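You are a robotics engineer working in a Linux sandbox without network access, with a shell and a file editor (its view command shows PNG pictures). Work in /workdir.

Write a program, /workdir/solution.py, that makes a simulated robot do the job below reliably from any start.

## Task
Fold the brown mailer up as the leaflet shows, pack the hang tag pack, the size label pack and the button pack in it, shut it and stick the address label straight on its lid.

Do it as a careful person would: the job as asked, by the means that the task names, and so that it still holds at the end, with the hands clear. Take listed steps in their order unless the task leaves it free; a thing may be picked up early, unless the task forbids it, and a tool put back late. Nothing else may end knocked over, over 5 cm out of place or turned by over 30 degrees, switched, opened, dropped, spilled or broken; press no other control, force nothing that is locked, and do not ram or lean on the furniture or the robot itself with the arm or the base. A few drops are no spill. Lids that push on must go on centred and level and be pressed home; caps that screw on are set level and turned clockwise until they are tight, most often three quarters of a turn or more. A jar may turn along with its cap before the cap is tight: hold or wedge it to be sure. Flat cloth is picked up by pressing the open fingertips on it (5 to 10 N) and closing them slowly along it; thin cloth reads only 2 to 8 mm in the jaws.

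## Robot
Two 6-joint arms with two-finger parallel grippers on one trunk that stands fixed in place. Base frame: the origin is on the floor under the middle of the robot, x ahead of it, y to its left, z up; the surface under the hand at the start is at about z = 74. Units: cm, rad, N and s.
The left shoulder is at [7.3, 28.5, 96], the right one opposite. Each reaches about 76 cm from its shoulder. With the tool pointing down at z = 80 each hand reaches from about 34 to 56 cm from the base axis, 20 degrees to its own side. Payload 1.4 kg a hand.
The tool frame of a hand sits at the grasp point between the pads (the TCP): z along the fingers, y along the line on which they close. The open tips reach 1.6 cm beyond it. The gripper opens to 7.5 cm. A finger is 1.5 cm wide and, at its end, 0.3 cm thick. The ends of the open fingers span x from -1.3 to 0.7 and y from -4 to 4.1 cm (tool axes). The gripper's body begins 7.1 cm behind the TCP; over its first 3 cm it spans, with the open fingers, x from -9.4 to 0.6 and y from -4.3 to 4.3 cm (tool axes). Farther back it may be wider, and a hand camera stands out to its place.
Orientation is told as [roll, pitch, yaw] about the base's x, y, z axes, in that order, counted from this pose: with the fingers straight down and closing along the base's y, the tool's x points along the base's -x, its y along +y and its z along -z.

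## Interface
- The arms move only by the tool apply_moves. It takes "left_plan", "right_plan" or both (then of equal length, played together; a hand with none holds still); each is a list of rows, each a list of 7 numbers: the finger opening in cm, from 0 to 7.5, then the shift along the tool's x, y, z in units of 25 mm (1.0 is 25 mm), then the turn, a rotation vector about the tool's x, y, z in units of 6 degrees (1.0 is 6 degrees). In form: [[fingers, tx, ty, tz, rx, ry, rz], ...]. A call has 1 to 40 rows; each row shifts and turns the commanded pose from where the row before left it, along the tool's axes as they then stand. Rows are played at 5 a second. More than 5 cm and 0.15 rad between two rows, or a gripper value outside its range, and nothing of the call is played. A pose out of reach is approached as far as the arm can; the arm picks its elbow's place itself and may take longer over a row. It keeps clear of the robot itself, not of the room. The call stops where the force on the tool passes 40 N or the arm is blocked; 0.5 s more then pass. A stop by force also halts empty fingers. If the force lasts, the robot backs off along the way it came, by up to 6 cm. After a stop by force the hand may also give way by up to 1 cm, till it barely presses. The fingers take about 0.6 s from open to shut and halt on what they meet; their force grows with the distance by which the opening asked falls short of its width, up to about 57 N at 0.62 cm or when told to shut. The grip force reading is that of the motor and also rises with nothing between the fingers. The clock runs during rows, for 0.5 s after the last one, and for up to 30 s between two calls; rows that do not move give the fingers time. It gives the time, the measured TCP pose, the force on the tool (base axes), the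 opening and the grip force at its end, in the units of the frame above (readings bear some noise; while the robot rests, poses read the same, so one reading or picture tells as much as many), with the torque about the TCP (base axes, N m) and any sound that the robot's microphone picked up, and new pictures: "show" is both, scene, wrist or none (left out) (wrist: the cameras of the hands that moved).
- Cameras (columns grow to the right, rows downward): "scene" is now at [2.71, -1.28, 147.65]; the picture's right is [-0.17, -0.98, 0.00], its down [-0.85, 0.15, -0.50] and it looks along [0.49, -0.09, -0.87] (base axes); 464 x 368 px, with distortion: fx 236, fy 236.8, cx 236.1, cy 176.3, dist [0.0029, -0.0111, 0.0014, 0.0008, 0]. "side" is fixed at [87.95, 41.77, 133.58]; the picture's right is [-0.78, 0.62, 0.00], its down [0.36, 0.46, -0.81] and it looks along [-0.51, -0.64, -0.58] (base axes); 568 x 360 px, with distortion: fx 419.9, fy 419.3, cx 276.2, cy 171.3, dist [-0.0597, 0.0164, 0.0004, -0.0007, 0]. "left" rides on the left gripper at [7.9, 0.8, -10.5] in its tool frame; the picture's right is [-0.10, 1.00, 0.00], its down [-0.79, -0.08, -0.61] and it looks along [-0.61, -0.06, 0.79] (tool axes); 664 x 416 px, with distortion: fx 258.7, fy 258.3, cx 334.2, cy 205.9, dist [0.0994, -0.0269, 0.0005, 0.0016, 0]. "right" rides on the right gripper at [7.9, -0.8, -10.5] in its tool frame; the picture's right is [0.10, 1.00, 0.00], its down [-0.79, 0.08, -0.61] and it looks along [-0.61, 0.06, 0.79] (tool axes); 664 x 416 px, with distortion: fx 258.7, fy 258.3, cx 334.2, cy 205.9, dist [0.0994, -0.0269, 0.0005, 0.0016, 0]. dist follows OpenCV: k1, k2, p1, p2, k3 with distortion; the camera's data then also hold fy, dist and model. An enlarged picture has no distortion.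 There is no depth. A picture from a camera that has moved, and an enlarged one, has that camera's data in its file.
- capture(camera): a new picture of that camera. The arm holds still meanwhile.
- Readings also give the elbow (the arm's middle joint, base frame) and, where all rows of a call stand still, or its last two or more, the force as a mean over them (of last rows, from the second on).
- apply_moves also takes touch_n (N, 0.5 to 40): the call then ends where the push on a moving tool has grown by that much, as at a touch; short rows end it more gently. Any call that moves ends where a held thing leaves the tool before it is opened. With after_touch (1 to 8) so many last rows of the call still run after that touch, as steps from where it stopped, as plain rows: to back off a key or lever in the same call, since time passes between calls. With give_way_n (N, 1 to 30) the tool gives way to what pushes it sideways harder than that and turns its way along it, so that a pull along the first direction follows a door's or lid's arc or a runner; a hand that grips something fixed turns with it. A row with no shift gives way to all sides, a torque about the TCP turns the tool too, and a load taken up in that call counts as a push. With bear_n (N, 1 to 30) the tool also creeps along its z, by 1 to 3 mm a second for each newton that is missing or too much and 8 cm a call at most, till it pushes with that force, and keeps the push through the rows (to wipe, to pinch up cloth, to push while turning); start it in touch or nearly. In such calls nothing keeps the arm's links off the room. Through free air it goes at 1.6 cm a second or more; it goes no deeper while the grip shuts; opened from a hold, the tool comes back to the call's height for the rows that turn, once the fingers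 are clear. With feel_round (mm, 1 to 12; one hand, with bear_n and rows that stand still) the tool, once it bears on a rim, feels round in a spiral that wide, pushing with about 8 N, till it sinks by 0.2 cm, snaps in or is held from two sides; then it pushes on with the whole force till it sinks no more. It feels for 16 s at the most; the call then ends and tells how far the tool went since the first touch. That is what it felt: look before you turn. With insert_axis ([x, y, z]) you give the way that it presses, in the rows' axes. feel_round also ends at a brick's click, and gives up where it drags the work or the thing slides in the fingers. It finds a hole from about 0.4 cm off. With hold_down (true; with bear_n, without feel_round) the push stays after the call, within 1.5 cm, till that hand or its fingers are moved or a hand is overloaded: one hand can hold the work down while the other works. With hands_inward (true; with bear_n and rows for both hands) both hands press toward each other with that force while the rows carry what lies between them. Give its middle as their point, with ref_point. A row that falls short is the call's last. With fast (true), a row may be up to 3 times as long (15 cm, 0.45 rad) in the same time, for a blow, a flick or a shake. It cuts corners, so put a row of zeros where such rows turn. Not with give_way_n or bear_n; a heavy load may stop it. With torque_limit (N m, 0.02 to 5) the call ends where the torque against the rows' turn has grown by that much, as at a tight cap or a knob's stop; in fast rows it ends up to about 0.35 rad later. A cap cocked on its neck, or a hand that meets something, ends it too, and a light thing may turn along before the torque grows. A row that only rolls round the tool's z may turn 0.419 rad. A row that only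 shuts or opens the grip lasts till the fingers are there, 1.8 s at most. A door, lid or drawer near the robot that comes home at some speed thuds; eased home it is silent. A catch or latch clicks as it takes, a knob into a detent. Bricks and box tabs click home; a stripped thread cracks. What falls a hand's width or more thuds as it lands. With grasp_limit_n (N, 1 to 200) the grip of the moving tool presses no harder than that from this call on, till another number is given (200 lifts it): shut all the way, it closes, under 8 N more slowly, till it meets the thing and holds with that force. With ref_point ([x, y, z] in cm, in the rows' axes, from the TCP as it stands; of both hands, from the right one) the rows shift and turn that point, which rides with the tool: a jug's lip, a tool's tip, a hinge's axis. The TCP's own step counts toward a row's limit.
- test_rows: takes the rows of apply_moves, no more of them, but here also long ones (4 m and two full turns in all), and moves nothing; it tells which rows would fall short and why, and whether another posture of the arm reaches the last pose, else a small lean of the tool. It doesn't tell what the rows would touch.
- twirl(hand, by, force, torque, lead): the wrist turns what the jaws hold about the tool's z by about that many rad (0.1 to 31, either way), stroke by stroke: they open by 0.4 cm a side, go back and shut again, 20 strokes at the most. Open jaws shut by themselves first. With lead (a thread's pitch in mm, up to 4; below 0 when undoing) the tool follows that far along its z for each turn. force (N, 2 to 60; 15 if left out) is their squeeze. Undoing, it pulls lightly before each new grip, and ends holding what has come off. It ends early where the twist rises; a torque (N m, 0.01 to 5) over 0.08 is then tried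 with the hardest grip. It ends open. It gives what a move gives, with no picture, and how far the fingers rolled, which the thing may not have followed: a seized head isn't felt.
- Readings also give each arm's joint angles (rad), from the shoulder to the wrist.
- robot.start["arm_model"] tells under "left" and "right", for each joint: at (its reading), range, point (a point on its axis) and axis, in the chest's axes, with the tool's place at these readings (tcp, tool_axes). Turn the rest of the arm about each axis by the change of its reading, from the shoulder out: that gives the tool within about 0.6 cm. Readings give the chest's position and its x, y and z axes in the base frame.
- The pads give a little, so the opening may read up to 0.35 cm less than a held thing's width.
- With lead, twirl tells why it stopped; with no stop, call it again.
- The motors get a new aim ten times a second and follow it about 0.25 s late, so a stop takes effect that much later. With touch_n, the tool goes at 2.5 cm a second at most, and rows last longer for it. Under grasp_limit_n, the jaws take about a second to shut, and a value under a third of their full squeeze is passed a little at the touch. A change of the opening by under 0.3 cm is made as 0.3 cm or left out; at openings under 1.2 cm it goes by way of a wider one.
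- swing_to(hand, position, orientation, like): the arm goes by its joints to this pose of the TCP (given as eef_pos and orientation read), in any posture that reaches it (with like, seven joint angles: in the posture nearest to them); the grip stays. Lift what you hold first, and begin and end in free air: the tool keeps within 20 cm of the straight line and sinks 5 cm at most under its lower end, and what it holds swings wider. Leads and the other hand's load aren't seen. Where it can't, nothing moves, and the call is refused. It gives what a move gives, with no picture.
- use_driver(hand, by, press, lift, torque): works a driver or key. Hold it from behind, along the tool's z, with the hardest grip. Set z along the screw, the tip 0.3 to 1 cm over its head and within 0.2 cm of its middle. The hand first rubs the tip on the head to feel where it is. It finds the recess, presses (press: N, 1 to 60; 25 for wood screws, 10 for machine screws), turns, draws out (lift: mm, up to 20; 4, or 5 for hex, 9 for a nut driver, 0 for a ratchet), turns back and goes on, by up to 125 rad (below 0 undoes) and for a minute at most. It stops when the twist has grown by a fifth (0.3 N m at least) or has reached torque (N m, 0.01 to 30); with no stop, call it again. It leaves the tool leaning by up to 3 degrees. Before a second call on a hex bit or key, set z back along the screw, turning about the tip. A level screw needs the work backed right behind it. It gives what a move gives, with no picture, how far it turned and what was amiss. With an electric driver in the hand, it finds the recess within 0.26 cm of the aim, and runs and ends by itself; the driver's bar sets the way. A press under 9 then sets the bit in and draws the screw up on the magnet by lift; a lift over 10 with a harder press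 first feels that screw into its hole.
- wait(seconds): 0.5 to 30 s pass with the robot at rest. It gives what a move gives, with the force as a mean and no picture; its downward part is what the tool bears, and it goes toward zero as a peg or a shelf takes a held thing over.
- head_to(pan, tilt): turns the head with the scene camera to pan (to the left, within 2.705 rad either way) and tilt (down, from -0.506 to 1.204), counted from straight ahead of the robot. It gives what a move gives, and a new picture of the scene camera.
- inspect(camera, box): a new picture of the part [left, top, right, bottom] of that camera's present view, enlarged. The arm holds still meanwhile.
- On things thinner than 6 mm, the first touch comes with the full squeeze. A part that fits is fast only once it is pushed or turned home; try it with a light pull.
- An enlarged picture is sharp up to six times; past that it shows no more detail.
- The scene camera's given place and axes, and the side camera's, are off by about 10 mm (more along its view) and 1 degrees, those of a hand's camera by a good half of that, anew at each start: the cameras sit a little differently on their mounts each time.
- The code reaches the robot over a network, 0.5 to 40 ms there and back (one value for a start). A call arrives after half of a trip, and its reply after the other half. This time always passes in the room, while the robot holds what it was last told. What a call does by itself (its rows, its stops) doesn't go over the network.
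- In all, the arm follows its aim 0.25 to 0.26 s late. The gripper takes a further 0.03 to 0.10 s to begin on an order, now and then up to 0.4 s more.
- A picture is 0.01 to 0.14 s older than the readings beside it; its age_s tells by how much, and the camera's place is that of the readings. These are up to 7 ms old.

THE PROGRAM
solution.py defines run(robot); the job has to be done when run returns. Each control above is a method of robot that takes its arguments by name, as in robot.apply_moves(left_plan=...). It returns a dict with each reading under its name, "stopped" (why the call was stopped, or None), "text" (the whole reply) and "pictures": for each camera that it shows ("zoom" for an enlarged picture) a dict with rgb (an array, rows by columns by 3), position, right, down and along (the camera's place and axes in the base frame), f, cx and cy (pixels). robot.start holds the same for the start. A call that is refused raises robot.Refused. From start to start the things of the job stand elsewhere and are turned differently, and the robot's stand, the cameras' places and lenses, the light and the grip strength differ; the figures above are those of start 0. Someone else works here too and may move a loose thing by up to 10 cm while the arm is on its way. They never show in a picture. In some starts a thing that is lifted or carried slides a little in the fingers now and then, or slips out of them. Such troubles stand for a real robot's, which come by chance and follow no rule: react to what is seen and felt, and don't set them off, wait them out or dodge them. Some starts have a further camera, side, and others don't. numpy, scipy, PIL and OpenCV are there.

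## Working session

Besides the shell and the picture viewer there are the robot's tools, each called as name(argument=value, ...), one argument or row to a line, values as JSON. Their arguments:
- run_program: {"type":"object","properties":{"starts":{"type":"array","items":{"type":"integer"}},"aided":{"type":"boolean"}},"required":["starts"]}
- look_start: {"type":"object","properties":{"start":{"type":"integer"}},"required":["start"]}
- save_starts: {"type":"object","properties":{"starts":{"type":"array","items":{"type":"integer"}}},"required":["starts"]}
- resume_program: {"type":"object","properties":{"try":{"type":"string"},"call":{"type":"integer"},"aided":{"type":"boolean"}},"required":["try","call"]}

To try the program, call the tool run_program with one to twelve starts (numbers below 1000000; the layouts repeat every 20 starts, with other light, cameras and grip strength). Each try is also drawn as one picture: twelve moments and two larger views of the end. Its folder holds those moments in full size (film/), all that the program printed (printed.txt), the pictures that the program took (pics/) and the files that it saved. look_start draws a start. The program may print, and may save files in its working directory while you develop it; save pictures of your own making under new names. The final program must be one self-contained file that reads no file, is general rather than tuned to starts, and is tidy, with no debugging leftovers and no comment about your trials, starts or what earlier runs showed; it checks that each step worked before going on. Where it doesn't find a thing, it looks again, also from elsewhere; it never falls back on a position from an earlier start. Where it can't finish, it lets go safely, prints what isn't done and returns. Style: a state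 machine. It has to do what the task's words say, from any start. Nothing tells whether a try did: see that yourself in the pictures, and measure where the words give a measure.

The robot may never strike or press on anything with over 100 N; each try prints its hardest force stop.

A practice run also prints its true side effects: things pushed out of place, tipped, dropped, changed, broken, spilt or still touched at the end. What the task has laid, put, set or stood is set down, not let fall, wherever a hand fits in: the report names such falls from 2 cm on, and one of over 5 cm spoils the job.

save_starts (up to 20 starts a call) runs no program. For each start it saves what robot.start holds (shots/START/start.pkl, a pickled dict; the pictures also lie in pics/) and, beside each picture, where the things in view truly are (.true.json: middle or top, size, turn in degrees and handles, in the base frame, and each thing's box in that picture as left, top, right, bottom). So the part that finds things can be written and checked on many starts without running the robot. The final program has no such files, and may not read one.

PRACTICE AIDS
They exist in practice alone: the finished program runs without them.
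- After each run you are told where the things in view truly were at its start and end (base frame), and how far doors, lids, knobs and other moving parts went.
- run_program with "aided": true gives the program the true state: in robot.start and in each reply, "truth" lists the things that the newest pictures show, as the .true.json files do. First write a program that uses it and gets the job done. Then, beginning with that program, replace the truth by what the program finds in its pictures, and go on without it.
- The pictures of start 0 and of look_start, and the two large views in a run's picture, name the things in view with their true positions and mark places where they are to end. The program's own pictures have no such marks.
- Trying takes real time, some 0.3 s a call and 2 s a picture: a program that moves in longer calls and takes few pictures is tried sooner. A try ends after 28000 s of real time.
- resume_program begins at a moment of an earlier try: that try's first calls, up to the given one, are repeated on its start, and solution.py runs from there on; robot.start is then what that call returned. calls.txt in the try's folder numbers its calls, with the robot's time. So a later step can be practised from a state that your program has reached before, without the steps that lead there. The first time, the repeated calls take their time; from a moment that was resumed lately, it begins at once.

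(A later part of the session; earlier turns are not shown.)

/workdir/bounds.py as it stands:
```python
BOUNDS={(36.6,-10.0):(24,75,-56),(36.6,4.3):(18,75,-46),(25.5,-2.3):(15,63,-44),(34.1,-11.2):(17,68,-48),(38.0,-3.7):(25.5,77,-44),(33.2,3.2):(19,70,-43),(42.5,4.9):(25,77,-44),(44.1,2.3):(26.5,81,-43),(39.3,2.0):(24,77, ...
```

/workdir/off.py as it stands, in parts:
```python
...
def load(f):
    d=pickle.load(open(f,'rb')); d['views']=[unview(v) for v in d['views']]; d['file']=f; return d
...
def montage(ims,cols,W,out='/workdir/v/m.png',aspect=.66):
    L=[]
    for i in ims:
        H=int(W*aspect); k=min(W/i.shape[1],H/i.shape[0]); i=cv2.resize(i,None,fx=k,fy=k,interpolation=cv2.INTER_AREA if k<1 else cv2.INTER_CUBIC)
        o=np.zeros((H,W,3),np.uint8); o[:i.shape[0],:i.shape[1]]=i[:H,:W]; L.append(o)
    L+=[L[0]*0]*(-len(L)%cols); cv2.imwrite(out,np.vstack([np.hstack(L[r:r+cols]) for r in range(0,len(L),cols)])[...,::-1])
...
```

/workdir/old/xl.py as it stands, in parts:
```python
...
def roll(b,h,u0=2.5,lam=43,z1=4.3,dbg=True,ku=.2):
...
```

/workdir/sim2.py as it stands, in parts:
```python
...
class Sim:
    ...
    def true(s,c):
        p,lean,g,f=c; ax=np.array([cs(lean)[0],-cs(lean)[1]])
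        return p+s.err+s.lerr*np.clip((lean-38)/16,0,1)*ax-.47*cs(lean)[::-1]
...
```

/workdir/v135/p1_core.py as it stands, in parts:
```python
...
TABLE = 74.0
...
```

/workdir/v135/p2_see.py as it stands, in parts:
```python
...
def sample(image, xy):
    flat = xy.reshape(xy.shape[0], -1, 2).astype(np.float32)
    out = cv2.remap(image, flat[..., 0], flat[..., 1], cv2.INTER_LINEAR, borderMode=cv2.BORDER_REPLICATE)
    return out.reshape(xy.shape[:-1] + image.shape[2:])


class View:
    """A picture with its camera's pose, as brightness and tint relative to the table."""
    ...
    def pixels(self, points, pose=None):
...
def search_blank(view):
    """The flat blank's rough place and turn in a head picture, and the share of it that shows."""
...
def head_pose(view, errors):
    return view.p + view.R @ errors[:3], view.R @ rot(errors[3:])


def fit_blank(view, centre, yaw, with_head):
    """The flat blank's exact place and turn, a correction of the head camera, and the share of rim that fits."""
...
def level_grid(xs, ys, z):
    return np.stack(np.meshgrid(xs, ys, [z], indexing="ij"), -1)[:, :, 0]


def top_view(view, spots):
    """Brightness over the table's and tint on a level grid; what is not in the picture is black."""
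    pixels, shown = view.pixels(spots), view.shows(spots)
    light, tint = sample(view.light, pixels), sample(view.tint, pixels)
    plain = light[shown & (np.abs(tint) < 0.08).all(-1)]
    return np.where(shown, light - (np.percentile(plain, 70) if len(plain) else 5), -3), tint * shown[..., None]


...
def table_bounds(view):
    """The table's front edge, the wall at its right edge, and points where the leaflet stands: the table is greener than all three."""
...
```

View /workdir/runs/135_start190/film.png

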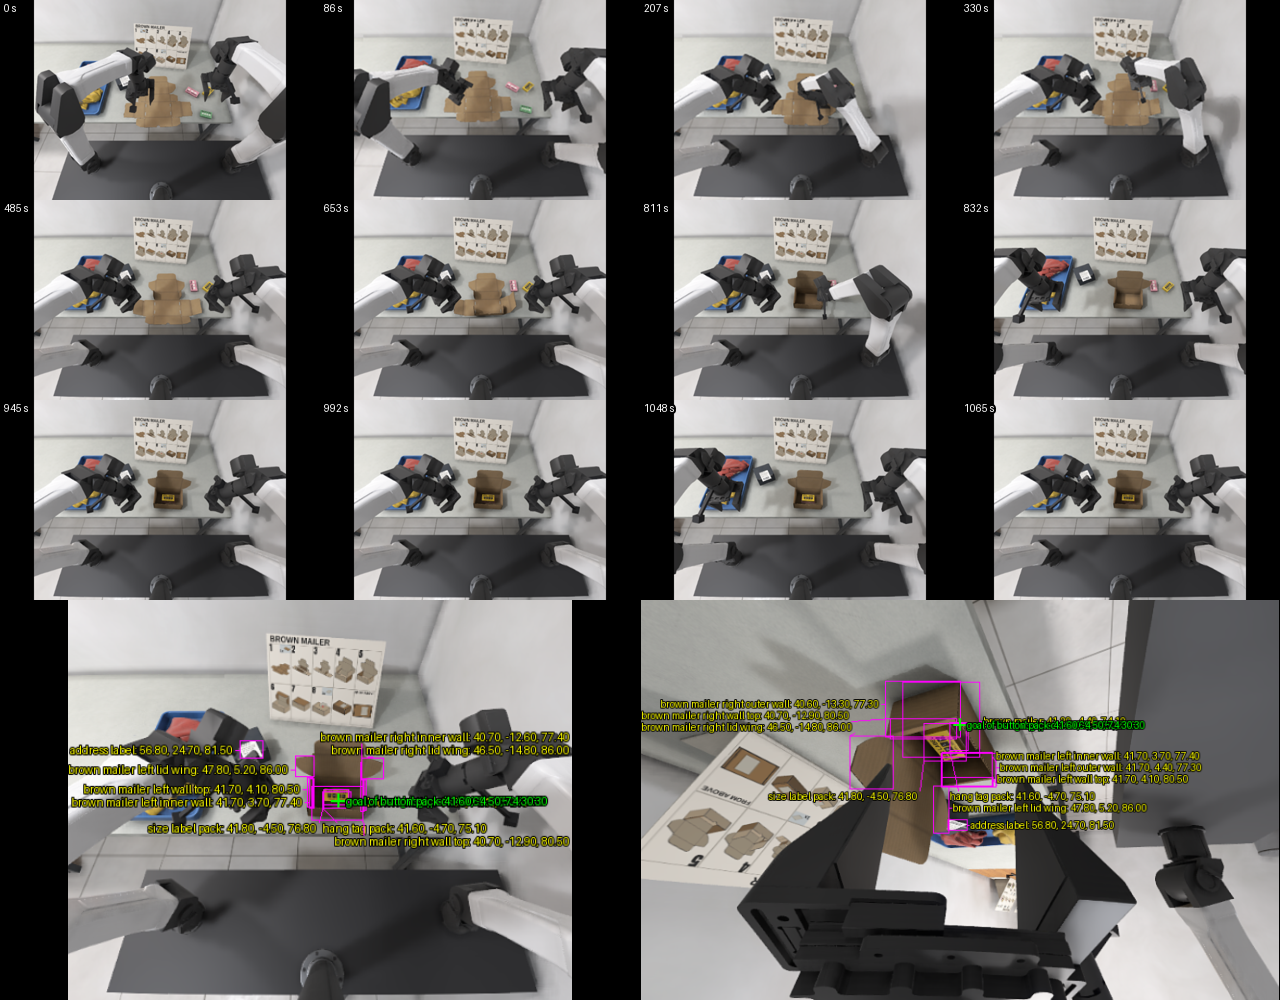

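```bash
cd /workdir && cat p3_bench.py; cat off.py
```

```text
# ---------------------------------------------------------------- the bench

PARKED = {h: Stop(vec(25, 31 * s, TABLE + 26), down(180)) for h, s in SIDE.items()}
LOOKOUT = {h: Stop(vec(29, 20 * s - 4, TABLE + 24), yawed(-58 * s) @ ahead(28) @ down(180), 7.5) for h, s in SIDE.items()}
PACK_LOOKS = [Stop(vec(x, y, TABLE + 24), ahead(lean) @ down(180), 7.5) for x, y, lean in ((27, -28, 0), (36, -24, 25), (30, -6, 15))]
LABEL_LOOKS = [Stop(vec(x, y, TABLE + 22), ahead(20) @ down(180), 7.5) for x, y in ((38, 24), (30, 14))]
IN_SIDE_WALL = {"front ear": 89.5, "back ear": 89.5, "outer": 89.5, "top": 82, "inner": 98}
# Looks at the flat blank that calibrate the left hand: tip x, y, z from the blank, lean ahead, lean inward, camera side.
CALIBRATION_LOOKS = [
    (-4, -2, 14, 15, 45, 240), (0, 4, 16, -20, 45, 240), (-6, -3, 10, 0, -5, 220), (0, 4, 10, 35, -15, 220),
    (0, 9, 12, 5, 45, 150), (-4, 6, 13, 40, 20, 130), (-7, 6, 13, 15, -10, 90), (10, 7, 11, 35, 15, 70),
    (3, 9, 15, 35, 10, 60), (-1, 9, 13, 0, 30, 50)]


def blank_gap(pose, points):
    """The least distance from the flat blank at (x, y, yaw) to these points."""
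    local = (points - vec(*pose[:2], 0)) @ yawed(pose[2])
    return sample(OUTLINE, (local[:, :2] + GRID_ORIGIN) * GRID).min() if len(points) else np.inf


class Bench:
    """What is known of the things on the table, how they are found, and how the hands get about among them."""

    def __init__(self, robot):
        self.robot = robot
        self.hands = Hands(robot)
        self.white, self.mount, self.head_errors = {}, {}, np.zeros(6)
        self.centre, self.yaw = None, 0.0                # the mailer's frame
        self.folds = {name: 0.0 for name in PANELS}
        self.last_seen = None                            # both, as the last look found them
        self.packs = {}                                  # those on the table, by name: (centre, yaw)
        self.label = None                                # on the feeder: (centre, direction from the free end to the far one)
        self.held = {}                                   # by hand: a thing's name, and the stop at which it was taken
        self.holding = {}                                # the stop of a hand that stays on the box while the other one works
        self.table_front, self.wall, self.leaflet = 0.0, -100.0, np.zeros((0, 3))

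    # ---- frames

    def world(self, point):
        return self.centre + np.asarray(point, float) @ yawed(self.yaw).T

    def local(self, point):
        return (point - self.centre) @ yawed(self.yaw)

    def at(self, point, R, g=None, part=TIP, push=FREE):
        """The stop that puts a part of the tool at a point, all in the mailer's frame."""
        B = yawed(self.yaw)
        return Stop(self.world(point) - B @ R @ part, B @ R, g, B @ push, part)

    def where(self, h, part=TIP):
        p, R = self.hands.pose(h)
        return self.local(p + R @ part)

    def frame(self, panel, folds):
        """A panel's turn and shift from the flat blank, with some creases at other angles than now."""
        return panel_frames({**self.folds, **folds})[panel]

    def work_place(self):
        """Where the hands reach every fold (x, y, yaw), as near as feeder, leaflet and the table's edges allow."""
        dx, dy, _ = (self.hands.arm["left"].drift() + 2 * self.hands.arm["right"].drift()) / 3
        if self.folds["back"] > 30:
            leftmost = min([dy - 4.5] + [y - 24 for x, y, _ in self.feeder_points() if x < 45 + dx])
            return vec(40.5 + dx, max(leftmost, self.wall + 37.5), 0)
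        best = vec(dx + (37.2 if self.folds["left back ear"] > 75 else 35.7), dy - 4, 0)
        fixed = np.vstack([self.feeder_points(), self.leaflet])
        places = product(np.arange(max(31, self.table_front + 7), 43, 0.5), np.arange(max(-9, self.wall + 37), 1, 0.5), [0])
        return vec(*min(places, key=lambda place: np.linalg.norm(place - best) + 10 * max(0, 1.2 - blank_gap(place, fixed))))

    def off_place(self):
        """By how many times its tolerance the mailer is off the work place."""
        off = vec(*self.centre[:2], wrap(self.yaw)) - self.work_place()
        return np.abs(off / (1.0, 1.0, 2.5)).max()

    # ---- getting about

    def feeder_points(self):
        if self.label is None:
            return np.zeros((0, 3))
        centre, yaw = self.label
        feeder = block(centre + yawed(yaw) @ vec(FEEDER_BEHIND, 0, -FEEDER[2] / 2), yaw, FEEDER, 1.5)
        return np.vstack([feeder, block(centre, yaw, LABEL, 1.5)])

    def pack_points(self, but=None):
        return np.vstack([np.zeros((0, 3))] + [block(*place, PACKS[name].size, 1.2) for name, place in self.packs.items() if name != but])

    def obstacles(self, but=None):
        frames = panel_frames(self.folds)
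        mailer = [self.world(points @ frames[name][0].T + frames[name][1]) for name, points in PANEL_POINTS.items() if name != but]
        return cKDTree(np.vstack(mailer + [self.feeder_points(), self.pack_points(but)]))

    def clearance(self, h, postures, g, obstacles, tips=True, load=0.0):
        """A hand's least room in these postures from table, wall, platform, things, feeder and other arm; load is the radius of what it holds."""
        hands, least, feeder = self.hands, np.inf, cKDTree(self.feeder_points())
        others, their_radii = hands.arm[OTHER[h]].spheres(hands.want[OTHER[h]], hands.opening[OTHER[h]])
        for q in postures:
            centres, radii = hands.arm[h].spheres(q, g, tips)
            if load:
                centres, radii = np.vstack([centres, hands.arm[h].true_pose(q)[0]]), np.r_[radii, load]
            x, y, z = centres.T
            gaps = [z - TABLE + 0.5, y - self.wall - 1, np.maximum(x - PLATFORM_FRONT, z - PLATFORM_TOP), obstacles.query(centres)[0] - 0.3,
                    feeder.query(centres)[0] - 0.3, (np.linalg.norm(centres[:, None] - others, axis=2) - their_radii).min(1) - 1]
            least = np.minimum(least, (gaps - radii).min(1).clip(None, 50))
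        return least

    def room_at(self, h, stops, obstacles, tips=False):
        """The least room that a hand has at these stops, or far below zero where it doesn't reach one."""
        hands, least = self.hands, np.inf
        for stop in stops:
            if (least := min(least, hands.leeway(h, stop, 0.1))) < -3:
                return least
        return min(least, *self.clearance(h, [hands.solve(h, stop.p, stop.R, hands.want[h]) for stop in stops], stops[0].g, obstacles, tips))

    def eased(self, h, stop):
        """The stop with the tool leaning as much farther ahead as the arm needs to reach it."""
        point = stop.p + stop.R @ stop.part
        leaning = (stop._replace(p=point - R @ stop.part, R=R) for R in (ahead(lean) @ stop.R for lean in range(0, 40, 5)))
        return next((option for option in leaning if self.hands.reaches(h, option, 0.02)), stop)

    def travel(self, h, stop, load=0.0):
        """Takes a hand through free air to a stop, by the simplest way that has room."""
        hands, arm, obstacles = self.hands, self.hands.arm[h], self.obstacles()
        g = hands.opening[h] if stop.g is None else stop.g
        start, end = hands.want[h], hands.solve(h, stop.p, stop.R, hands.want[h])
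        if np.abs(end - start).max() < 0.01 and g == hands.opening[h]:
            return

        def shifted(q, *shift):
            p, R = arm.true_pose(q)
            return arm.solve(p + shift, R, q)[0]

        def routes():
            yield [end]
            aside = hands.solve(h, *PARKED[h][:2], start)
            for up, back, out in ((5, 0, 0), (10, 3, 0), (6, 6, 0), (6, 2, 8), (16, 5, 0), (10, 8, 10)):
                first, last = (shifted(q, -back, out * SIDE[h], up) for q in (start, end))
                yield from ([first, end], [last, end], [first, last, end], [first, aside, last, end])

        def room(postures):
            return self.clearance(h, postures, max(g, hands.width(h)), obstacles, load=load)

        def room_to_spare(route):
            if any(q[2] < arm.STRAIGHTEST for q in route[:-1]):
                return -np.inf
            legs = [np.linspace(a, b, int(np.abs(b - a).max() / 0.1) + 3)[1:] for a, b in zip([start] + route, route)]
            return (room(np.vstack(legs)) - enough).min()

        enough, best = np.minimum(2.0, room([start, end]) - 0.2), None
        for route in routes():
            found = room_to_spare(route)
            if best is None or found > best[0] + 0.1:
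                best = found, route
            if found >= 0:
                break
        hands.swing(h, best[1], g)
        if np.linalg.norm(hands.pose(h)[0] - stop.p) > 2.5:
            hands.resync(h)
            raise Trouble(f"the {h} hand was held back on its way")

    def move(self, h, stops, **how):
        return self.hands.move(**{h: stops}, **how)

    def steer(self, h, stops):
        """Goes from stop to stop, and pushes the harder the more the hand has lagged so far."""
        more = np.zeros(3)
        for stop in stops:
            self.move(h, stop._replace(push=stop.push + more))
            p, R = self.hands.pose(h)
            more = np.clip(more + 1.3 * (stop.p - p + (stop.R - R) @ stop.part), -6, 6)

    def park(self):
        for h in SIDE:
            self.travel(h, PARKED[h])

    # ---- looking

    def head_view(self, picture):
        view = View(picture, self.white.get("scene"))
        self.white["scene"] = view.white
        view.p, view.R = head_pose(view, self.head_errors)
        return view

    def overview(self):
        self.hands.last = self.robot.head_to(pan=0.0, tilt=1.05)
        return self.head_view(self.hands.last["pictures"]["scene"])

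    def close_up(self, overview, points, border=4):
        pixels = overview.pixels(np.asarray(points))
        low, high = pixels.min(0) - border, pixels.max(0) + border
        half = max((high - low) / overview.size).clip(1 / 6, 1) * overview.size / 2
        middle = np.clip((low + high) / 2, half, overview.size - half)
        box = [int(x) for x in np.r_[middle - half, middle + half]]
        return self.head_view(self.robot.inspect(camera="scene", box=box)["pictures"]["zoom"])

    def hand_view(self, h):
        self.hands.last = self.hands.rest(h, rows=1, show="wrist")
        view, (p, R) = View(self.hands.last["pictures"][h], self.white[h]), self.hands.pose(h)
        place, axes = mounted(self.mount[h], self.hands.arm[h].errors)
        view.p, view.R = p + R @ place, R @ axes
        return view

    def find_blank(self, with_head=False):
        overview = self.overview()
        self.centre, self.yaw, share = search_blank(overview)
        if share < 0.5:
            raise Trouble("the flat mailer is not in view")
        view = self.close_up(overview, self.world([(u, v, 0) for *_, outline in PANELS.values() for u, v in outline]))
        self.centre, self.yaw, errors, share = fit_blank(view, self.centre, self.yaw, with_head)
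        self.head_errors += errors
        return share

    def calibrate_hand(self, h):
        """Fits an arm's errors to what its camera sees of the flat blank; gives the share of the rim that fits."""
        hands, shots = self.hands, []
        middle = np.clip(self.centre, (35, -6, TABLE), (41, 1, TABLE))
        stops = [Stop(middle + vec(x, y * SIDE[h], z) - tool(h, *lean) @ TIP, tool(h, *lean), 7.5) for x, y, z, *lean in CALIBRATION_LOOKS]
        for stop in stops + [LOOKOUT[h]]:
            self.travel(h, stop)
            shots.append((hands.rest(h, show="wrist")["pictures"][h], hands.joints(h)))
        self.white[h] = np.median([View(picture).white for picture, _ in shots], 0)
        shots = [(View(picture, self.white[h]), q) for picture, q in shots]
        p, R = hands.reading(h)
        self.mount[h] = R.T @ (shots[-1][0].p - p), R.T @ shots[-1][0].R
        hands.arm[h].errors, share = fit_arm(hands.arm[h], shots, self.mount[h], hands.width(h), self.centre, self.yaw)
        self.travel(h, PARKED[h])
        return share

    def find_bounds(self):
        """The table's front edge, the wall at its right edge and the foot of the leaflet."""
        self.table_front, self.wall, self.leaflet = table_bounds(self.overview())

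    def spot(self, search, fit, h=None):
        """The first of a search's finds that an exact fit bears out, in the view of a hand or in close-ups from the head."""
        view = self.hand_view(h) if h else self.overview()
        for rough in search(view):
            if found := fit(view if h else self.close_up(view, block(*rough, (14, 14, 2))), *rough):
                return found

    def find_packs(self, names):
        """Looks for these packs with the head, and for those that it misses with the right hand's camera."""
        self.park()
        self.packs = {name: place for name, place in self.packs.items() if name not in names}
        for stop in [None] + PACK_LOOKS:
            for name in [name for name in names if name not in self.packs]:
                if stop:
                    self.travel("right", stop)
                if found := self.spot(lambda view: search_pack(view, name), lambda view, *rough: fit_pack(view, name, *rough), stop and "right"):
                    self.packs[name] = found

    def find_label(self):
        """Looks for the label on its feeder with the head, and if need be with the left hand's camera."""
        self.park()
        for stop in [None] + LABEL_LOOKS:
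            if stop:
                self.travel("left", stop)
            if found := self.spot(search_label, fit_label, stop and "left"):
                self.label = found
                return
        raise Trouble("the label is not in view")

    def locked(self, h):
        """Whether a side wall is finished; nothing but its tabs keeps it upright."""
        return self.folds[h + " outer"] > 80

    def loose_creases(self):
        """All creases but those that a finished side wall holds, or that a holding hand hides."""
        fixed = [f"{h} {part}" for h in SIDE if self.locked(h) or h in self.holding for part in IN_SIDE_WALL]
        fixed += ["front", "back"] * any(map(self.locked, SIDE))
        return [name for name in NAMES if name not in fixed]

    def look(self, *changed):
        """Measures the mailer's place and creases with the head and the free hands; the changed creases may stand at any angle.

        Gives the head's view.
        """
        free = [h for h in SIDE if h not in self.holding]
        for h in free:
            self.travel(h, LOOKOUT[h]._replace(g=None if h in self.held else 7.5))
        guesses = [np.r_[self.centre[:2], self.yaw, [self.folds[name] for name in NAMES]]]
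        if self.last_seen is not None and abs(self.last_seen - guesses[0]).max() > 5:
            guesses.append(self.last_seen)
        overview = self.overview()
        extent = np.vstack([Shape(x).corners for x in guesses + [shift_mailer(CardView(overview), guesses[0])]])
        views = [self.close_up(overview, extent, 10)] + [self.hand_view(h) for h in free]
        uncovered = 0.8 if self.holding else 1.0
        x, share = track_mailer(views, guesses, changed)
        if share < 0.8 * uncovered:
            x, share = max((x, share), track_mailer(views, guesses, [*changed, *self.loose_creases()]), key=lambda fit: fit[1])
        if share < 0.55 * uncovered:
            raise Trouble("the mailer is not clearly seen")
        self.last_seen, self.centre, self.yaw, self.folds = x, vec(*x[:2], TABLE), x[2], dict(zip(NAMES, x[3:]))
        for h in filter(self.locked, SIDE):
            self.folds.update({f"{h} {part}": angle for part, angle in IN_SIDE_WALL.items()}, front=89)
        return views[0]
import pickle,glob,sys,time,json
for f in ('p1_core','p2_see','p2b_track','p3_bench','p4_fold','p5_job'): exec(compile(open(f'/workdir/{f}.py').read(),f+'.py','exec'))
np.set_printoptions(precision=2,suppress=True,linewidth=200)
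def start(n): return pickle.load(open(f'/workdir/shots/{n}/start.pkl','rb'))
def unview(d):
    v=View(dict(rgb=cv2.imdecode(d['png'],1),position=d['p'],right=d['R'][:,0],down=d['R'][:,1],along=d['R'][:,2],f=d['focal'][0],fy=d['focal'][1],cx=d['middle'][0],cy=d['middle'][1],dist=d['lens']),d['white']); return v
def load(f):
    d=pickle.load(open(f,'rb')); d['views']=[unview(v) for v in d['views']]; d['file']=f; return d
def gauged(g,p,yaw):
    t0,c0,dy=g; return c0+yawed(dy)@(vec(*p)-t0),wrap(yaw+90+dy)
def montage(ims,cols,W,out='/workdir/v/m.png',aspect=.66):
    L=[]
    for i in ims:
        H=int(W*aspect); k=min(W/i.shape[1],H/i.shape[0]); i=cv2.resize(i,None,fx=k,fy=k,interpolation=cv2.INTER_AREA if k<1 else cv2.INTER_CUBIC)
        o=np.zeros((H,W,3),np.uint8); o[:i.shape[0],:i.shape[1]]=i[:H,:W]; L.append(o)
    L+=[L[0]*0]*(-len(L)%cols); cv2.imwrite(out,np.vstack([np.hstack(L[r:r+cols]) for r in range(0,len(L),cols)])[...,::-1])
import zlib,base64
def ckpt(run,call=None):
    L=[l.split() for l in open(sorted(glob.glob(f'/workdir/runs/{run}*'))[-1]+'/ck.txt')]
    l=[x for x in L if call is None or int(x[0])<=call][-1]; return pickle.loads(zlib.decompress(base64.b64decode(l[2])))
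class FakeRobot:
    class Refused(Exception): pass
    def reply(s):
        H=s.job.hands; r=dict(H.last); r.update(text='click click',stopped=None)
        for h in SIDE:
            p,R=H.arm[h].chain(H.want[h])[:2]
            r[h+'_eef_pos']=p; r[h+'_orientation']=Rotation.from_matrix(R@down(180).T).as_euler('xyz'); r[h+'_joint angles']=np.insert(H.want[h],2,0); r[h+'_grip_width']=H.opening[h]
        return r
    def apply_moves(s,**k): return s.reply()
    def swing_to(s,**k): return s.reply()
def job_at(run,call=None,cls=None):
    d=ckpt(run,call); s=object.__new__(cls or Job); s.__dict__.update(d['job']); s.robot=FakeRobot(); s.robot.job=s; s.state=State[s.state]; s.n=d['n']
    s.held={h:(n,Stop(*x)) for h,(n,x) in s.held.items()}; s.holding={h:Stop(*x) for h,x in s.holding.items()}
    s.hands=object.__new__(Hands); s.hands.__dict__.update(d['hands']); s.hands.robot=s.robot; s.hands.arm={}
    for h in SIDE: a=s.hands.arm[h]=object.__new__(Arm); a.__dict__.update(d['arm'][h])
    return s
```

```bash
cd /workdir && cat > sc.py <<'E'
import sys,glob,cv2,numpy as np,os
from off import montage
run,pat,cols,W=sys.argv[1:5]; lo,hi,st=map(int,sys.argv[5:8]); crop=list(map(int,sys.argv[8:12]))
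fs=[f for f in sorted(glob.glob(f'runs/{run}/pics/*{pat}.png')) if lo<=int(os.path.basename(f).split('_')[0])<=hi][::st]
ims=[]
for f in fs:
    i=cv2.imread(f)[...,::-1].copy()
    if crop: i=i[crop[1]:crop[3],crop[0]:crop[2]]
    k=int(W)/i.shape[1]; i=cv2.resize(i,None,fx=k,fy=k,interpolation=cv2.INTER_CUBIC)
    cv2.putText(i,os.path.basename(f)[:-4],(3,14),0,0.5,(255,0,0),2); ims.append(i)
montage(ims,int(cols),int(W),aspect=ims[0].shape[0]/ims[0].shape[1]); print(len(ims))
E
python3 sc.py 135_start190 scene 5 300 0 260 1 170 100 370 240; ls runs/135_start190/pics | grep png | head -120 | tr '\n' ' '
```

```text
22
000_left.png 000_right.png 000_scene.png 000_side.png 005_scene.png 006_zoom.png 007_scene.png 010_right.png 014_right.png 017_right.png 021_right.png 025_right.png 028_right.png 032_right.png 036_right.png 039_right.png 043_right.png 046_right.png 050_scene.png 051_zoom.png 054_left.png 058_left.png 061_left.png 065_left.png 069_left.png 072_left.png 076_left.png 080_left.png 083_left.png 087_left.png 090_left.png 094_scene.png 095_zoom.png 096_scene.png 097_zoom.png 098_scene.png 099_zoom.png 100_scene.png 101_zoom.png 102_scene.png 103_zoom.png 106_right.png 120_scene.png 121_zoom.png 122_scene.png 123_zoom.png 124_scene.png 125_zoom.png 128_right.png 141_scene.png 142_zoom.png 143_scene.png 144_zoom.png 145_scene.png 148_right.png 151_right.png 154_right.png 170_scene.png 171_zoom.png 172_left.png 173_right.png 184_scene.png 185_zoom.png 186_left.png 187_right.png 198_scene.png 199_zoom.png 200_left.png 201_right.png 212_scene.png 213_zoom.png 214_left.png 215_right.png 226_scene.png 227_zoom.png 228_left.png 229_right.png 240_scene.png 241_zoom.png 242_left.png 243_right.png 254_scene.png 255_zoom.png 256_left.png 257_right.png 268_scene.png 269_zoom.png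 270_left.png 271_right.png 282_scene.png 283_zoom.png 284_left.png 285_right.png 296_scene.png 297_zoom.png 298_left.png 299_right.png 309_scene.png 310_zoom.png 311_left.png 312_right.png 323_scene.png 324_zoom.png 325_left.png 326_right.png 337_scene.png 338_zoom.png 339_left.png 340_right.png 349_scene.png 350_zoom.png 351_left.png 352_right.png 361_scene.png 362_zoom.png 363_left.png 364_right.png 374_scene.png 375_zoom.png 376_left.png 
```

View /workdir/v/m.png

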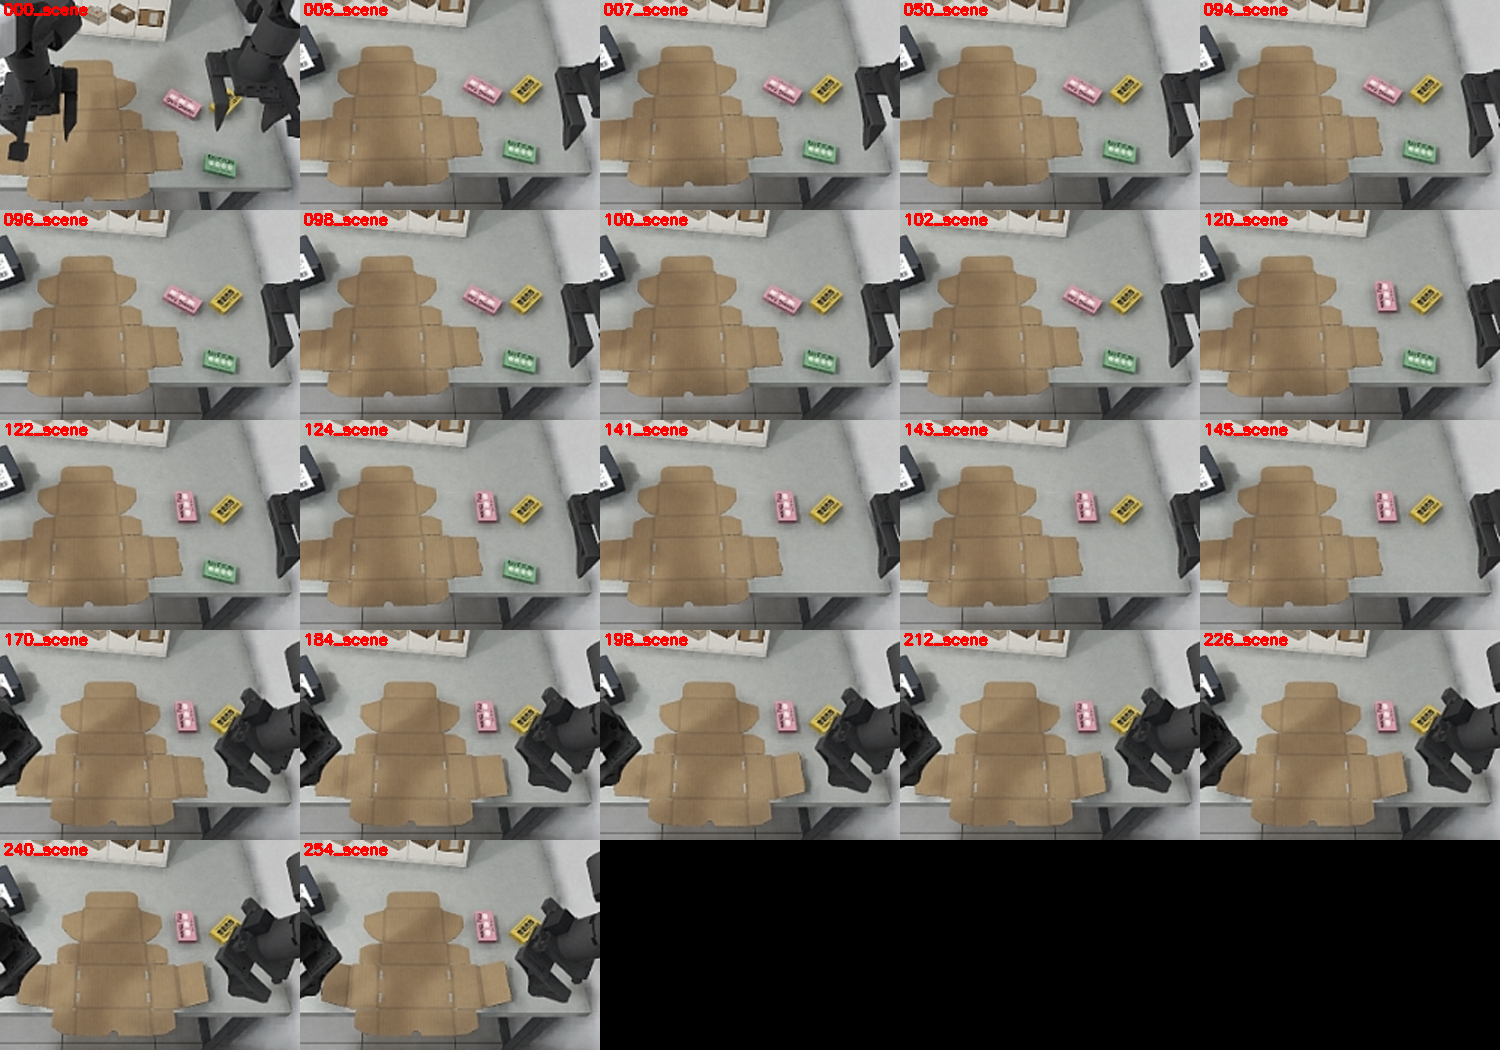

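```bash
cd /workdir && grep -n "def table_bounds" -A48 p2_see.py p2b_track.py | cut -d- -f3- | cut -c1-200; cat bounds.py; cat t2.py; cat runs/135_start190/pics/007_scene.json; grep -n "^class View" -A50 p2_see.py | cut -c1-180
```

```text
p2_see.py:391:def table_bounds(view):
    """The table's front edge, the wall at its right edge, and points where the leaflet stands: the table is greener than all three."""
    xs, ys = np.arange(10, 95, 0.5), np.arange(30, -70, -0.5)
    light, tint = top_view(view, level_grid(xs, ys, TABLE))
    tint = cv2.blur(tint.astype(np.float32), (3, 3))
    plain = (light > -0.9) & (abs(tint[..., 0] - 0.05) < 0.17) & (abs(tint[..., 1]) < 0.14)
    table = plain * np.clip((0.009 + tint[..., 0] / 2 - tint[..., 1]) / 0.008, -1, 1)
    wall = ys[table[(xs > 32) & (xs < 75)].sum(0).cumsum().argmax()]
    table = plain * np.clip((0.02 + tint[..., 0] / 4 - tint[..., 1]) / 0.01, -1, 1)
    front = xs[(table - 0.2 * (light < -1.2))[:, ys > wall + 3].sum(1)[::-1].cumsum()[::-1].argmax()]
    table = cv2.erode(plain.astype(np.uint8), np.ones((5, 5))) * np.clip((0.017 - tint[..., 1]) / 0.01, -1, 1)
    backs = xs[(cv2.blur(table + 0.02, (7, 1)) * (xs > 50)[:, None]).cumsum(0).argmax(0)]
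    backs = cv2.medianBlur(backs.astype(np.float32)[None], 5)[0]
    return front, wall, np.c_[backs + 1, ys, 0 * ys][(ys > wall + 5) & (ys < 15)]
BOUNDS={(36.6,-10.0):(24,75,-56),(36.6,4.3):(18,75,-46),(25.5,-2.3):(15,63,-44),(34.1,-11.2):(17,68,-48),(38.0,-3.7):(25.5,77,-44),(33.2,3.2):(19,70,-43),(42.5,4.9):(25,77,-44),(44.1,2.3):(26.5,81,-43),(39.3,2.0):(24,77,-44),(39.2,0.7):(21,74,-42),(38.8,2.1):(29.5,77,-44),(51.0,-2.3):(25,78,-43),(43.3,2.2):(20,74,-45),(26.7,4.0):(15,66,-44),(41.5,-3.3):(29.5,85,-44),(31.3,-1.1):(17,68,-45),(38.9,0.1):(24.5,70,-45),(25.3,1.1):(15,68,-44),(33.7,3.9):(21,71,-45),(34.7,-0.9):(21,71,-45)}
from off import *
from bounds import BOUNDS
F=sorted(glob.glob('runs/09[1357]_start*/d*_over.pkl')); ims=[]; seen=set()
V=[(f.split('/')[1],load(f)['views'][0]) for f in F]+[(str(n),View(start(n)['pictures']['scene'])) for n in range(20)]
for name,v in V:
    n=int(name.split('start')[-1]); T={}
    for f in glob.glob(f'shots/{n}/pics/*.true.json'): T.update({t['name']:t for t in json.load(open(f))['things']})
    fr,w,lf=table_bounds(v); m=lf[(lf[:,1]>-12)&(lf[:,1]<4),0]
    print(name[-3:],fr,w,m.min(initial=99),BOUNDS[tuple(T['brown mailer']['centre'][:2])],end=' | ')
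    if 'start' in name and n in seen: continue
    seen.add(n)
    g=np.mgrid[95:10:-0.5,35:-70:-0.5,74:75].transpose(1,2,3,0)[:,:,0]; im=sample(v.rgb,v.pixels(g)).copy()
    for x,y,_ in lf: im[min(169,int((95-x)*2)),int((35-y)*2)]=(255,0,0)
    im[min(169,int((95-fr)*2))]=(0,0,255); im[:,min(209,int((35-w)*2))]=(0,160,0); ims.append(im)
montage(ims,7,200,aspect=.82)
{"position": [2.79, -0.01, 147.63], "right": [-0.0006, -1.0, 0.0], "down": [-0.8675, 0.0005, -0.4975], "along": [0.4975, -0.0003, -0.8675], "f": 231.4, "cx": 236.1, "cy": 176.3, "fy": 232.2, "dist": [0.0029, -0.0111, 0.0014, 0.0008, 0], "model": "radial", "age_s": 0.04}84:class View:
85-    """A picture with its camera's pose, as brightness and tint relative to the table."""
86-
87-    def __init__(self, picture, white=None):
88-        self.rgb = picture["rgb"]
89-        self.size = vec(self.rgb.shape[1], self.rgb.shape[0])
90-        self.p = vec(*picture["position"])
91-        self.R = Rotation.from_matrix(np.array([picture["right"], picture["down"], picture["along"]]).T).as_matrix()
92-        self.focal = vec(picture["f"], picture.get("fy", picture["f"]))
93-        self.middle = vec(picture["cx"], picture["cy"])
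94-        self.lens = vec(*picture.get("dist", [0] * 5))
95-        log = np.log(cv2.GaussianBlur(self.rgb.astype(np.float32), (0, 0), 0.8) + 4)
96-        self.light = log.mean(-1)
97-        tint = np.stack([log[..., 0] - log[..., 2], log[..., 0] - log[..., 1]], -1)
98-        self.white = self.table_tint(tint) if white is None else white
99-        self.tint = (tint - self.white).astype(np.float32)
100-
101-    def table_tint(self, tint):
102-        spots = np.mgrid[30:60:0.5, -40:20:0.5, TABLE:TABLE + 1].reshape(3, -1).T
103-        pixels = self.pixels(spots[self.shows(spots)])
104-        light, tint = sample(self.light, pixels), sample(tint, pixels)
105-        tint = tint[light > np.percentile(light, 60)]
106-        return np.median(tint[tint[:, 0] < np.percentile(tint[:, 0], 10) + 0.15], 0)
107-
108-    def pixels(self, points, pose=None):
109-        p, R = pose or (self.p, self.R)
110-        d = (points - p) @ R
111-        depth = np.maximum(d[..., 2], 1e-3)
112-        x, y = np.clip(d[..., 0] / depth, -1.6, 1.6), np.clip(d[..., 1] / depth, -1.2, 1.2)
113-        k1, k2, p1, p2, k3 = self.lens
114-        r = x * x + y * y
115-        gain = 1 + r * (k1 + r * (k2 + r * k3))
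116-        bent = [x * gain + 2 * p1 * x * y + p2 * (r + 2 * x * x), y * gain + p1 * (r + 2 * y * y) + 2 * p2 * x * y]
117-        return np.stack(bent, -1) * self.focal + self.middle
118-
119-    def shows(self, points, border=2):
120-        pixels = self.pixels(points)
121-        return ((pixels > border) & (pixels < self.size - 1 - border)).all(-1) & ((points - self.p) @ self.R[:, 2] > 1)
122-
123-    def rays(self, pixels):
124-        """Directions in the camera's own axes."""
125-        K = np.array([[self.focal[0], 0, self.middle[0]], [0, self.focal[1], self.middle[1]], [0, 0, 1]])
126-        flat = cv2.undistortPoints(np.asarray(pixels, float).reshape(-1, 1, 2), K, self.lens)[:, 0]
127-        return np.c_[flat, np.ones(len(flat))]
128-
129-    def on_level(self, pixels, z):
130-        d = self.rays(pixels) @ self.R.T
131-        return self.p + d * ((z - self.p[2]) / np.minimum(d[:, 2], -0.02))[:, None]
132-
133-    def brown(self):
134-        off = self.tint - CARD_TINT
```

```bash
cd /workdir && cat > t24.py <<'E'
from off import *
from bounds import BOUNDS
import os
def pic(f):
    d=json.load(open(f[:-4]+'.json')); d['rgb']=cv2.imread(f)[...,::-1].copy(); return d
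def truthb(n):
    T={}
    for f in glob.glob(f'shots/{n%20}/pics/*.true.json'): T.update({t['name']:t for t in json.load(open(f))['things']})
    return BOUNDS[tuple(T['brown mailer']['centre'][:2])],T
def cases():
    if os.path.exists('cases.pkl'): return pickle.load(open('cases.pkl','rb'))
    out=[]
    for d in sorted(glob.glob('runs/1[0-9][0-9]_start*')):
        if d.split('/')[1][:3] not in ('104','117','121','128','130','135'): continue
        S=sorted(glob.glob(d+'/pics/*_scene.png')); Z=sorted(glob.glob(d+'/pics/*_zoom.png'))
        n=int(d.split('start')[1]); ov=pic(S[1]); v=View(ov); c,y,sh=search_blank(v)
        z=View(pic(Z[0]),v.white); c,y,err,sh=fit_blank(z,c,y,True)
        out.append((n,pic(S[2]),v.white,err))
    pickle.dump(out,open('cases.pkl','wb')); return out
def views():
    for n,p,white,err in cases():
        v=View(p,white); v.p,v.R=head_pose(v,err); yield n,v
if __name__=='__main__':
    R={}
    for n,v in views():
        fr,w,lf=table_bounds(v); m=lf[(lf[:,1]>-12)&(lf[:,1]<4),0]
        R.setdefault(n%20,[]).append(f'{n}:{fr},{w},{m.min(initial=99):.0f}')
    for k in sorted(R): print(k,truthb(k)[0],' '.join(R[k]))
E
time python3 t24.py
```

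```text
0 (24, 75, -56) 100:23.0,-53.0,74 140:23.5,-51.5,74 160:24.0,-53.0,75
1 (18, 75, -46) 121:20.0,-43.5,76 141:18.5,-44.0,74 161:17.0,-44.5,72 181:20.5,-46.0,76
2 (15, 63, -44) 102:19.0,-43.5,65 142:18.0,-43.5,63 162:18.0,-44.0,63 182:19.5,-46.0,65
3 (17, 68, -48) 123:17.0,-47.5,64 143:18.0,-48.0,64 163:19.0,-49.0,66 183:18.0,-48.0,64
4 (25.5, 77, -44) 124:23.5,-47.5,76 144:24.5,-49.0,78 184:24.0,-47.5,77
5 (19, 70, -43) 125:20.0,-45.0,73 145:20.5,-43.5,72 165:19.5,-43.0,71 185:20.0,-45.0,72
6 (25, 77, -44) 126:23.5,-45.0,78 146:24.5,-43.0,78 186:23.5,-44.0,76
7 (26.5, 81, -43) 107:23.0,-44.0,78 147:23.0,-44.5,78 167:23.5,-44.5,79 187:22.5,-43.5,78
8 (24, 77, -44) 128:23.5,-50.5,78 148:23.0,-49.5,77 188:21.5,-50.0,76
9 (21, 74, -42) 109:18.5,-45.5,72 149:20.5,-43.5,73 169:18.5,-44.5,72
10 (29.5, 77, -44) 130:28.5,-44.5,76 150:28.5,-42.5,76 190:25.0,-43.5,78
11 (25, 78, -43) 111:25.0,-43.5,74 131:23.5,-44.0,74 171:24.0,-44.5,96
12 (20, 74, -45) 132:18.5,-43.0,73 152:17.5,-43.0,74 192:18.5,-45.5,75
13 (15, 66, -44) 113:18.5,-44.5,66 133:19.0,-44.5,67 173:18.5,-44.0,66
14 (29.5, 85, -44) 114:28.5,-45.0,83 134:29.0,-44.5,84 154:28.0,-44.0,82
15 (17, 68, -45) 135:18.0,-46.0,68 155:19.0,-45.0,68 195:17.0,-44.5,68
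16 (24.5, 70, -45) 136:24.5,-44.0,72 176:23.5,-44.5,70
17 (15, 68, -44) 117:20.5,-43.5,70 137:20.5,-44.5,70 157:17.5,-42.5,66
18 (21, 71, -45) 138:17.5,-45.5,67 158:19.5,-43.5,68 178:19.5,-46.0,68
19 (21, 71, -45) 139:20.0,-43.0,68 179:17.5,-42.5,66 199:18.0,-43.5,66
real	0m10.542s
user	0m10.248s
sys	0m0.144s
```

```bash
cd /workdir && cat > t25.py <<'E'
from t24 import *
ims=[]
for n,v in views():
    if n not in map(int,sys.argv[1:]): continue
    fr,w,lf=table_bounds(v)
    g=np.mgrid[45:10:-0.125,20:-55:-0.125,74:75].transpose(1,2,3,0)[:,:,0]; im=sample(v.rgb,v.pixels(g)).copy()
    im[int((45-fr)*8),::4]=(0,0,255); im[:,int((20-w)*8)]=(0,160,0); im[int((45-truthb(n)[0][0])*8),::8]=(255,0,0)
    cv2.putText(im,str(n),(3,14),0,0.5,(255,0,0),2); ims.append(im)
montage(ims,3,500,aspect=.47)
E
python3 t25.py 190 150 130 187 147 188 114 117 102 179 184 195
```

```text
(no output)
```

View /workdir/v/m.png

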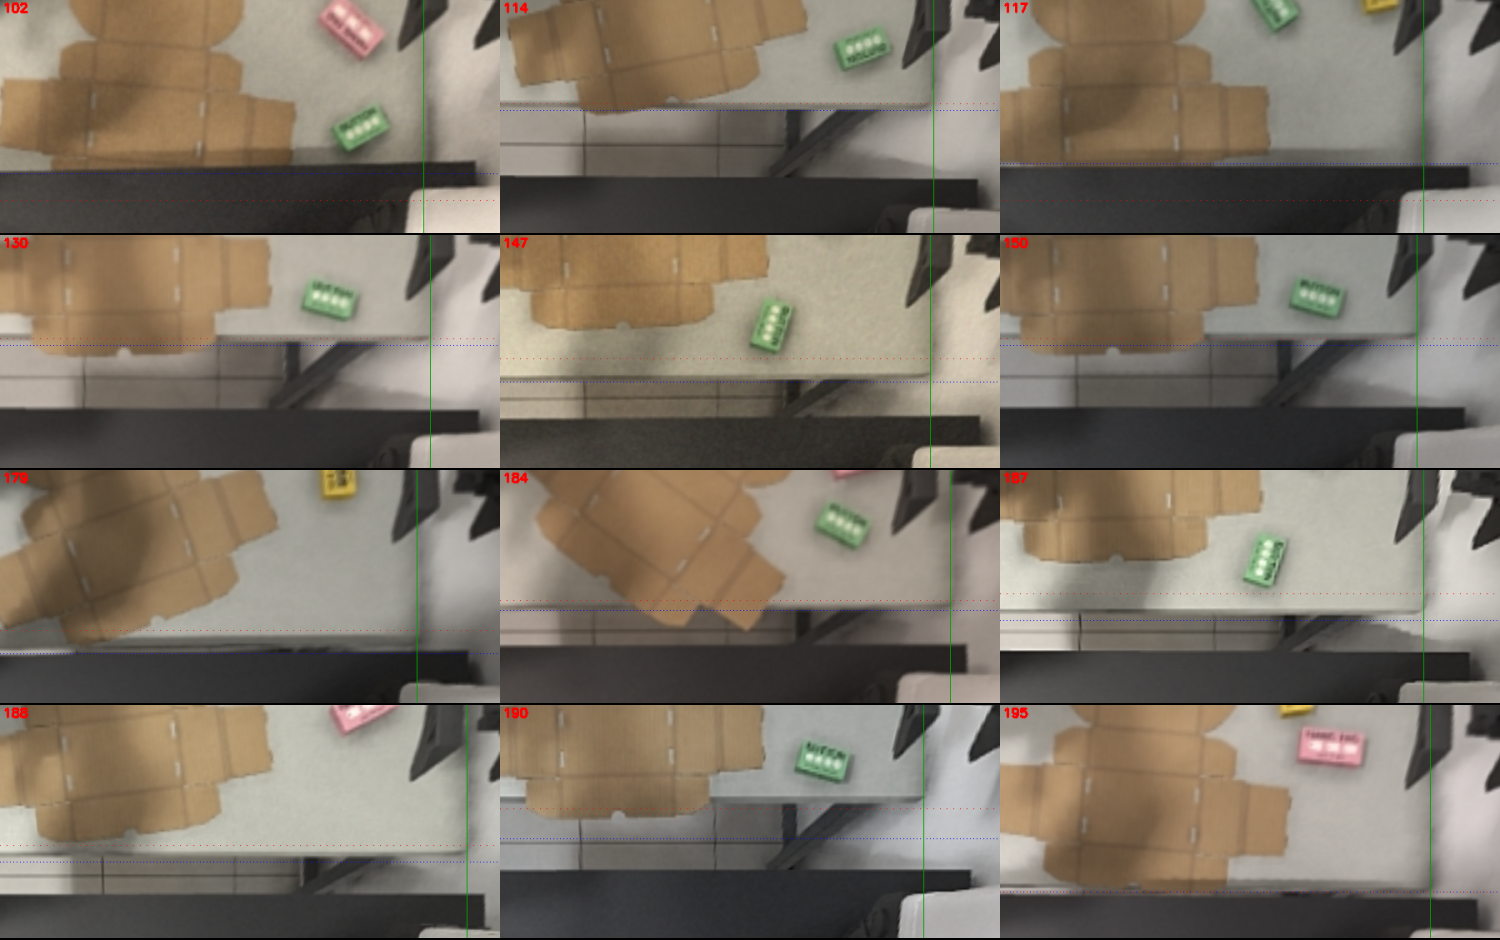

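```bash
cd /workdir && grep -n "def top_view" -A8 p2_see.py; grep -n "def level_grid" -A4 p2_see.py; cat > t26.py <<'E'
from t24 import *
R={}
for n,view in views():
    fr,wall,lf=table_bounds(view)
    xs, ys = np.arange(10, 95, 0.5), np.arange(30, -70, -0.5)
    light, tint = top_view(view, level_grid(xs, ys, TABLE))
    tint = cv2.blur(tint.astype(np.float32), (3, 3))
    plain = (light > -0.9) & (abs(tint[..., 0] - 0.05) < 0.17) & (abs(tint[..., 1]) < 0.14)
    band=(ys>wall+3)
    drop=np.roll(light,-3,0)-light
    ok=(np.roll(plain,-5,0)&np.roll(plain,-3,0)&(plain|(light<-0.9)))[:,band]
    cnt=((drop[:,band]>0.12)&ok).sum(1); tot=np.maximum(ok.sum(1),30)
    sh=cnt/tot
    e=xs[(sh>0.55)&(xs<45)].max(initial=0)
    R.setdefault(n%20,[]).append(f'{n}:{fr},{e} ({sh[(xs>e+1.5)&(xs<45)].max():.2f} {sh[(xs>e-2)&(xs<=e)].max():.2f})')
for k in sorted(R): print(k,truthb(k)[0][0],' '.join(R[k]))
E
python3 t26.py
```

```text
269:def top_view(view, spots):
270-    """Brightness over the table's and tint on a level grid; what is not in the picture is black."""
271-    pixels, shown = view.pixels(spots), view.shows(spots)
272-    light, tint = sample(view.light, pixels), sample(view.tint, pixels)
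273-    plain = light[shown & (np.abs(tint) < 0.08).all(-1)]
274-    return np.where(shown, light - (np.percentile(plain, 70) if len(plain) else 5), -3), tint * shown[..., None]
275-
276-
277-def tint_match(tint, wanted):
265:def level_grid(xs, ys, z):
266-    return np.stack(np.meshgrid(xs, ys, [z], indexing="ij"), -1)[:, :, 0]
267-
268-
269-def top_view(view, spots):
0 24 100:23.0,24.0 (0.13 1.00) 140:23.5,24.0 (0.13 1.00) 160:24.0,25.0 (0.05 0.96)
1 18 121:20.0,22.5 (0.06 0.87) 141:18.5,20.5 (0.15 0.92) 161:17.0,18.5 (0.09 0.83) 181:20.5,22.0 (0.13 1.00)
2 15 102:19.0,21.5 (0.12 0.82) 142:18.0,20.5 (0.13 0.84) 162:18.0,20.5 (0.14 0.92) 182:19.5,22.0 (0.16 0.71)
3 17 123:17.0,18.0 (0.45 1.00) 143:18.0,18.5 (0.46 1.00) 163:19.0,22.0 (0.27 0.74) 183:18.0,18.5 (0.37 1.00)
4 25.5 124:23.5,23.5 (0.06 0.74) 144:24.5,26.0 (0.06 1.00) 184:24.0,24.5 (0.06 1.00)
5 19 125:20.0,22.5 (0.09 0.90) 145:20.5,22.5 (0.09 0.94) 165:19.5,21.0 (0.07 0.95) 185:20.0,22.0 (0.07 0.90)
6 25 126:23.5,24.5 (0.04 0.99) 146:24.5,25.5 (0.00 0.96) 186:23.5,24.0 (0.09 0.89)
7 26.5 107:23.0,24.0 (0.04 1.00) 147:23.0,24.0 (0.04 1.00) 167:23.5,25.0 (0.03 0.95) 187:22.5,24.0 (0.04 0.93)
8 24 128:23.5,24.0 (0.08 0.78) 148:23.0,24.5 (0.08 1.00) 188:21.5,23.0 (0.07 0.98)
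9 21 109:18.5,20.5 (0.09 0.98) 149:20.5,22.0 (0.07 1.00) 169:18.5,21.0 (0.05 0.92)
10 29.5 130:28.5,30.0 (0.18 1.00) 150:28.5,30.0 (0.09 0.99) 190:25.0,31.0 (0.14 1.00)
11 25 111:25.0,26.0 (0.04 1.00) 131:23.5,24.5 (0.04 1.00) 171:24.0,25.0 (0.05 1.00)
12 20 132:18.5,20.5 (0.05 0.89) 152:17.5,20.5 (0.06 0.94) 192:18.5,20.5 (0.06 0.95)
13 15 113:18.5,21.0 (0.11 0.91) 133:19.0,22.0 (0.14 0.97) 173:18.5,21.0 (0.15 0.91)
14 29.5 114:28.5,29.5 (0.08 1.00) 134:29.0,30.5 (0.08 1.00) 154:28.0,29.0 (0.05 1.00)
15 17 135:18.0,20.0 (0.13 1.00) 155:19.0,20.5 (0.12 0.98) 195:17.0,19.0 (0.20 0.98)
16 24.5 136:24.5,25.5 (0.10 0.97) 176:23.5,24.5 (0.07 1.00)
17 15 117:20.5,22.5 (0.07 0.91) 137:20.5,23.0 (0.09 0.58) 157:17.5,20.5 (0.07 1.00)
18 21 138:17.5,20.0 (0.10 0.98) 158:19.5,21.5 (0.10 0.93) 178:19.5,21.0 (0.12 0.94)
19 21 139:20.0,22.5 (0.05 0.91) 179:17.5,20.0 (0.10 0.88) 199:18.0,20.0 (0.06 1.00)
```

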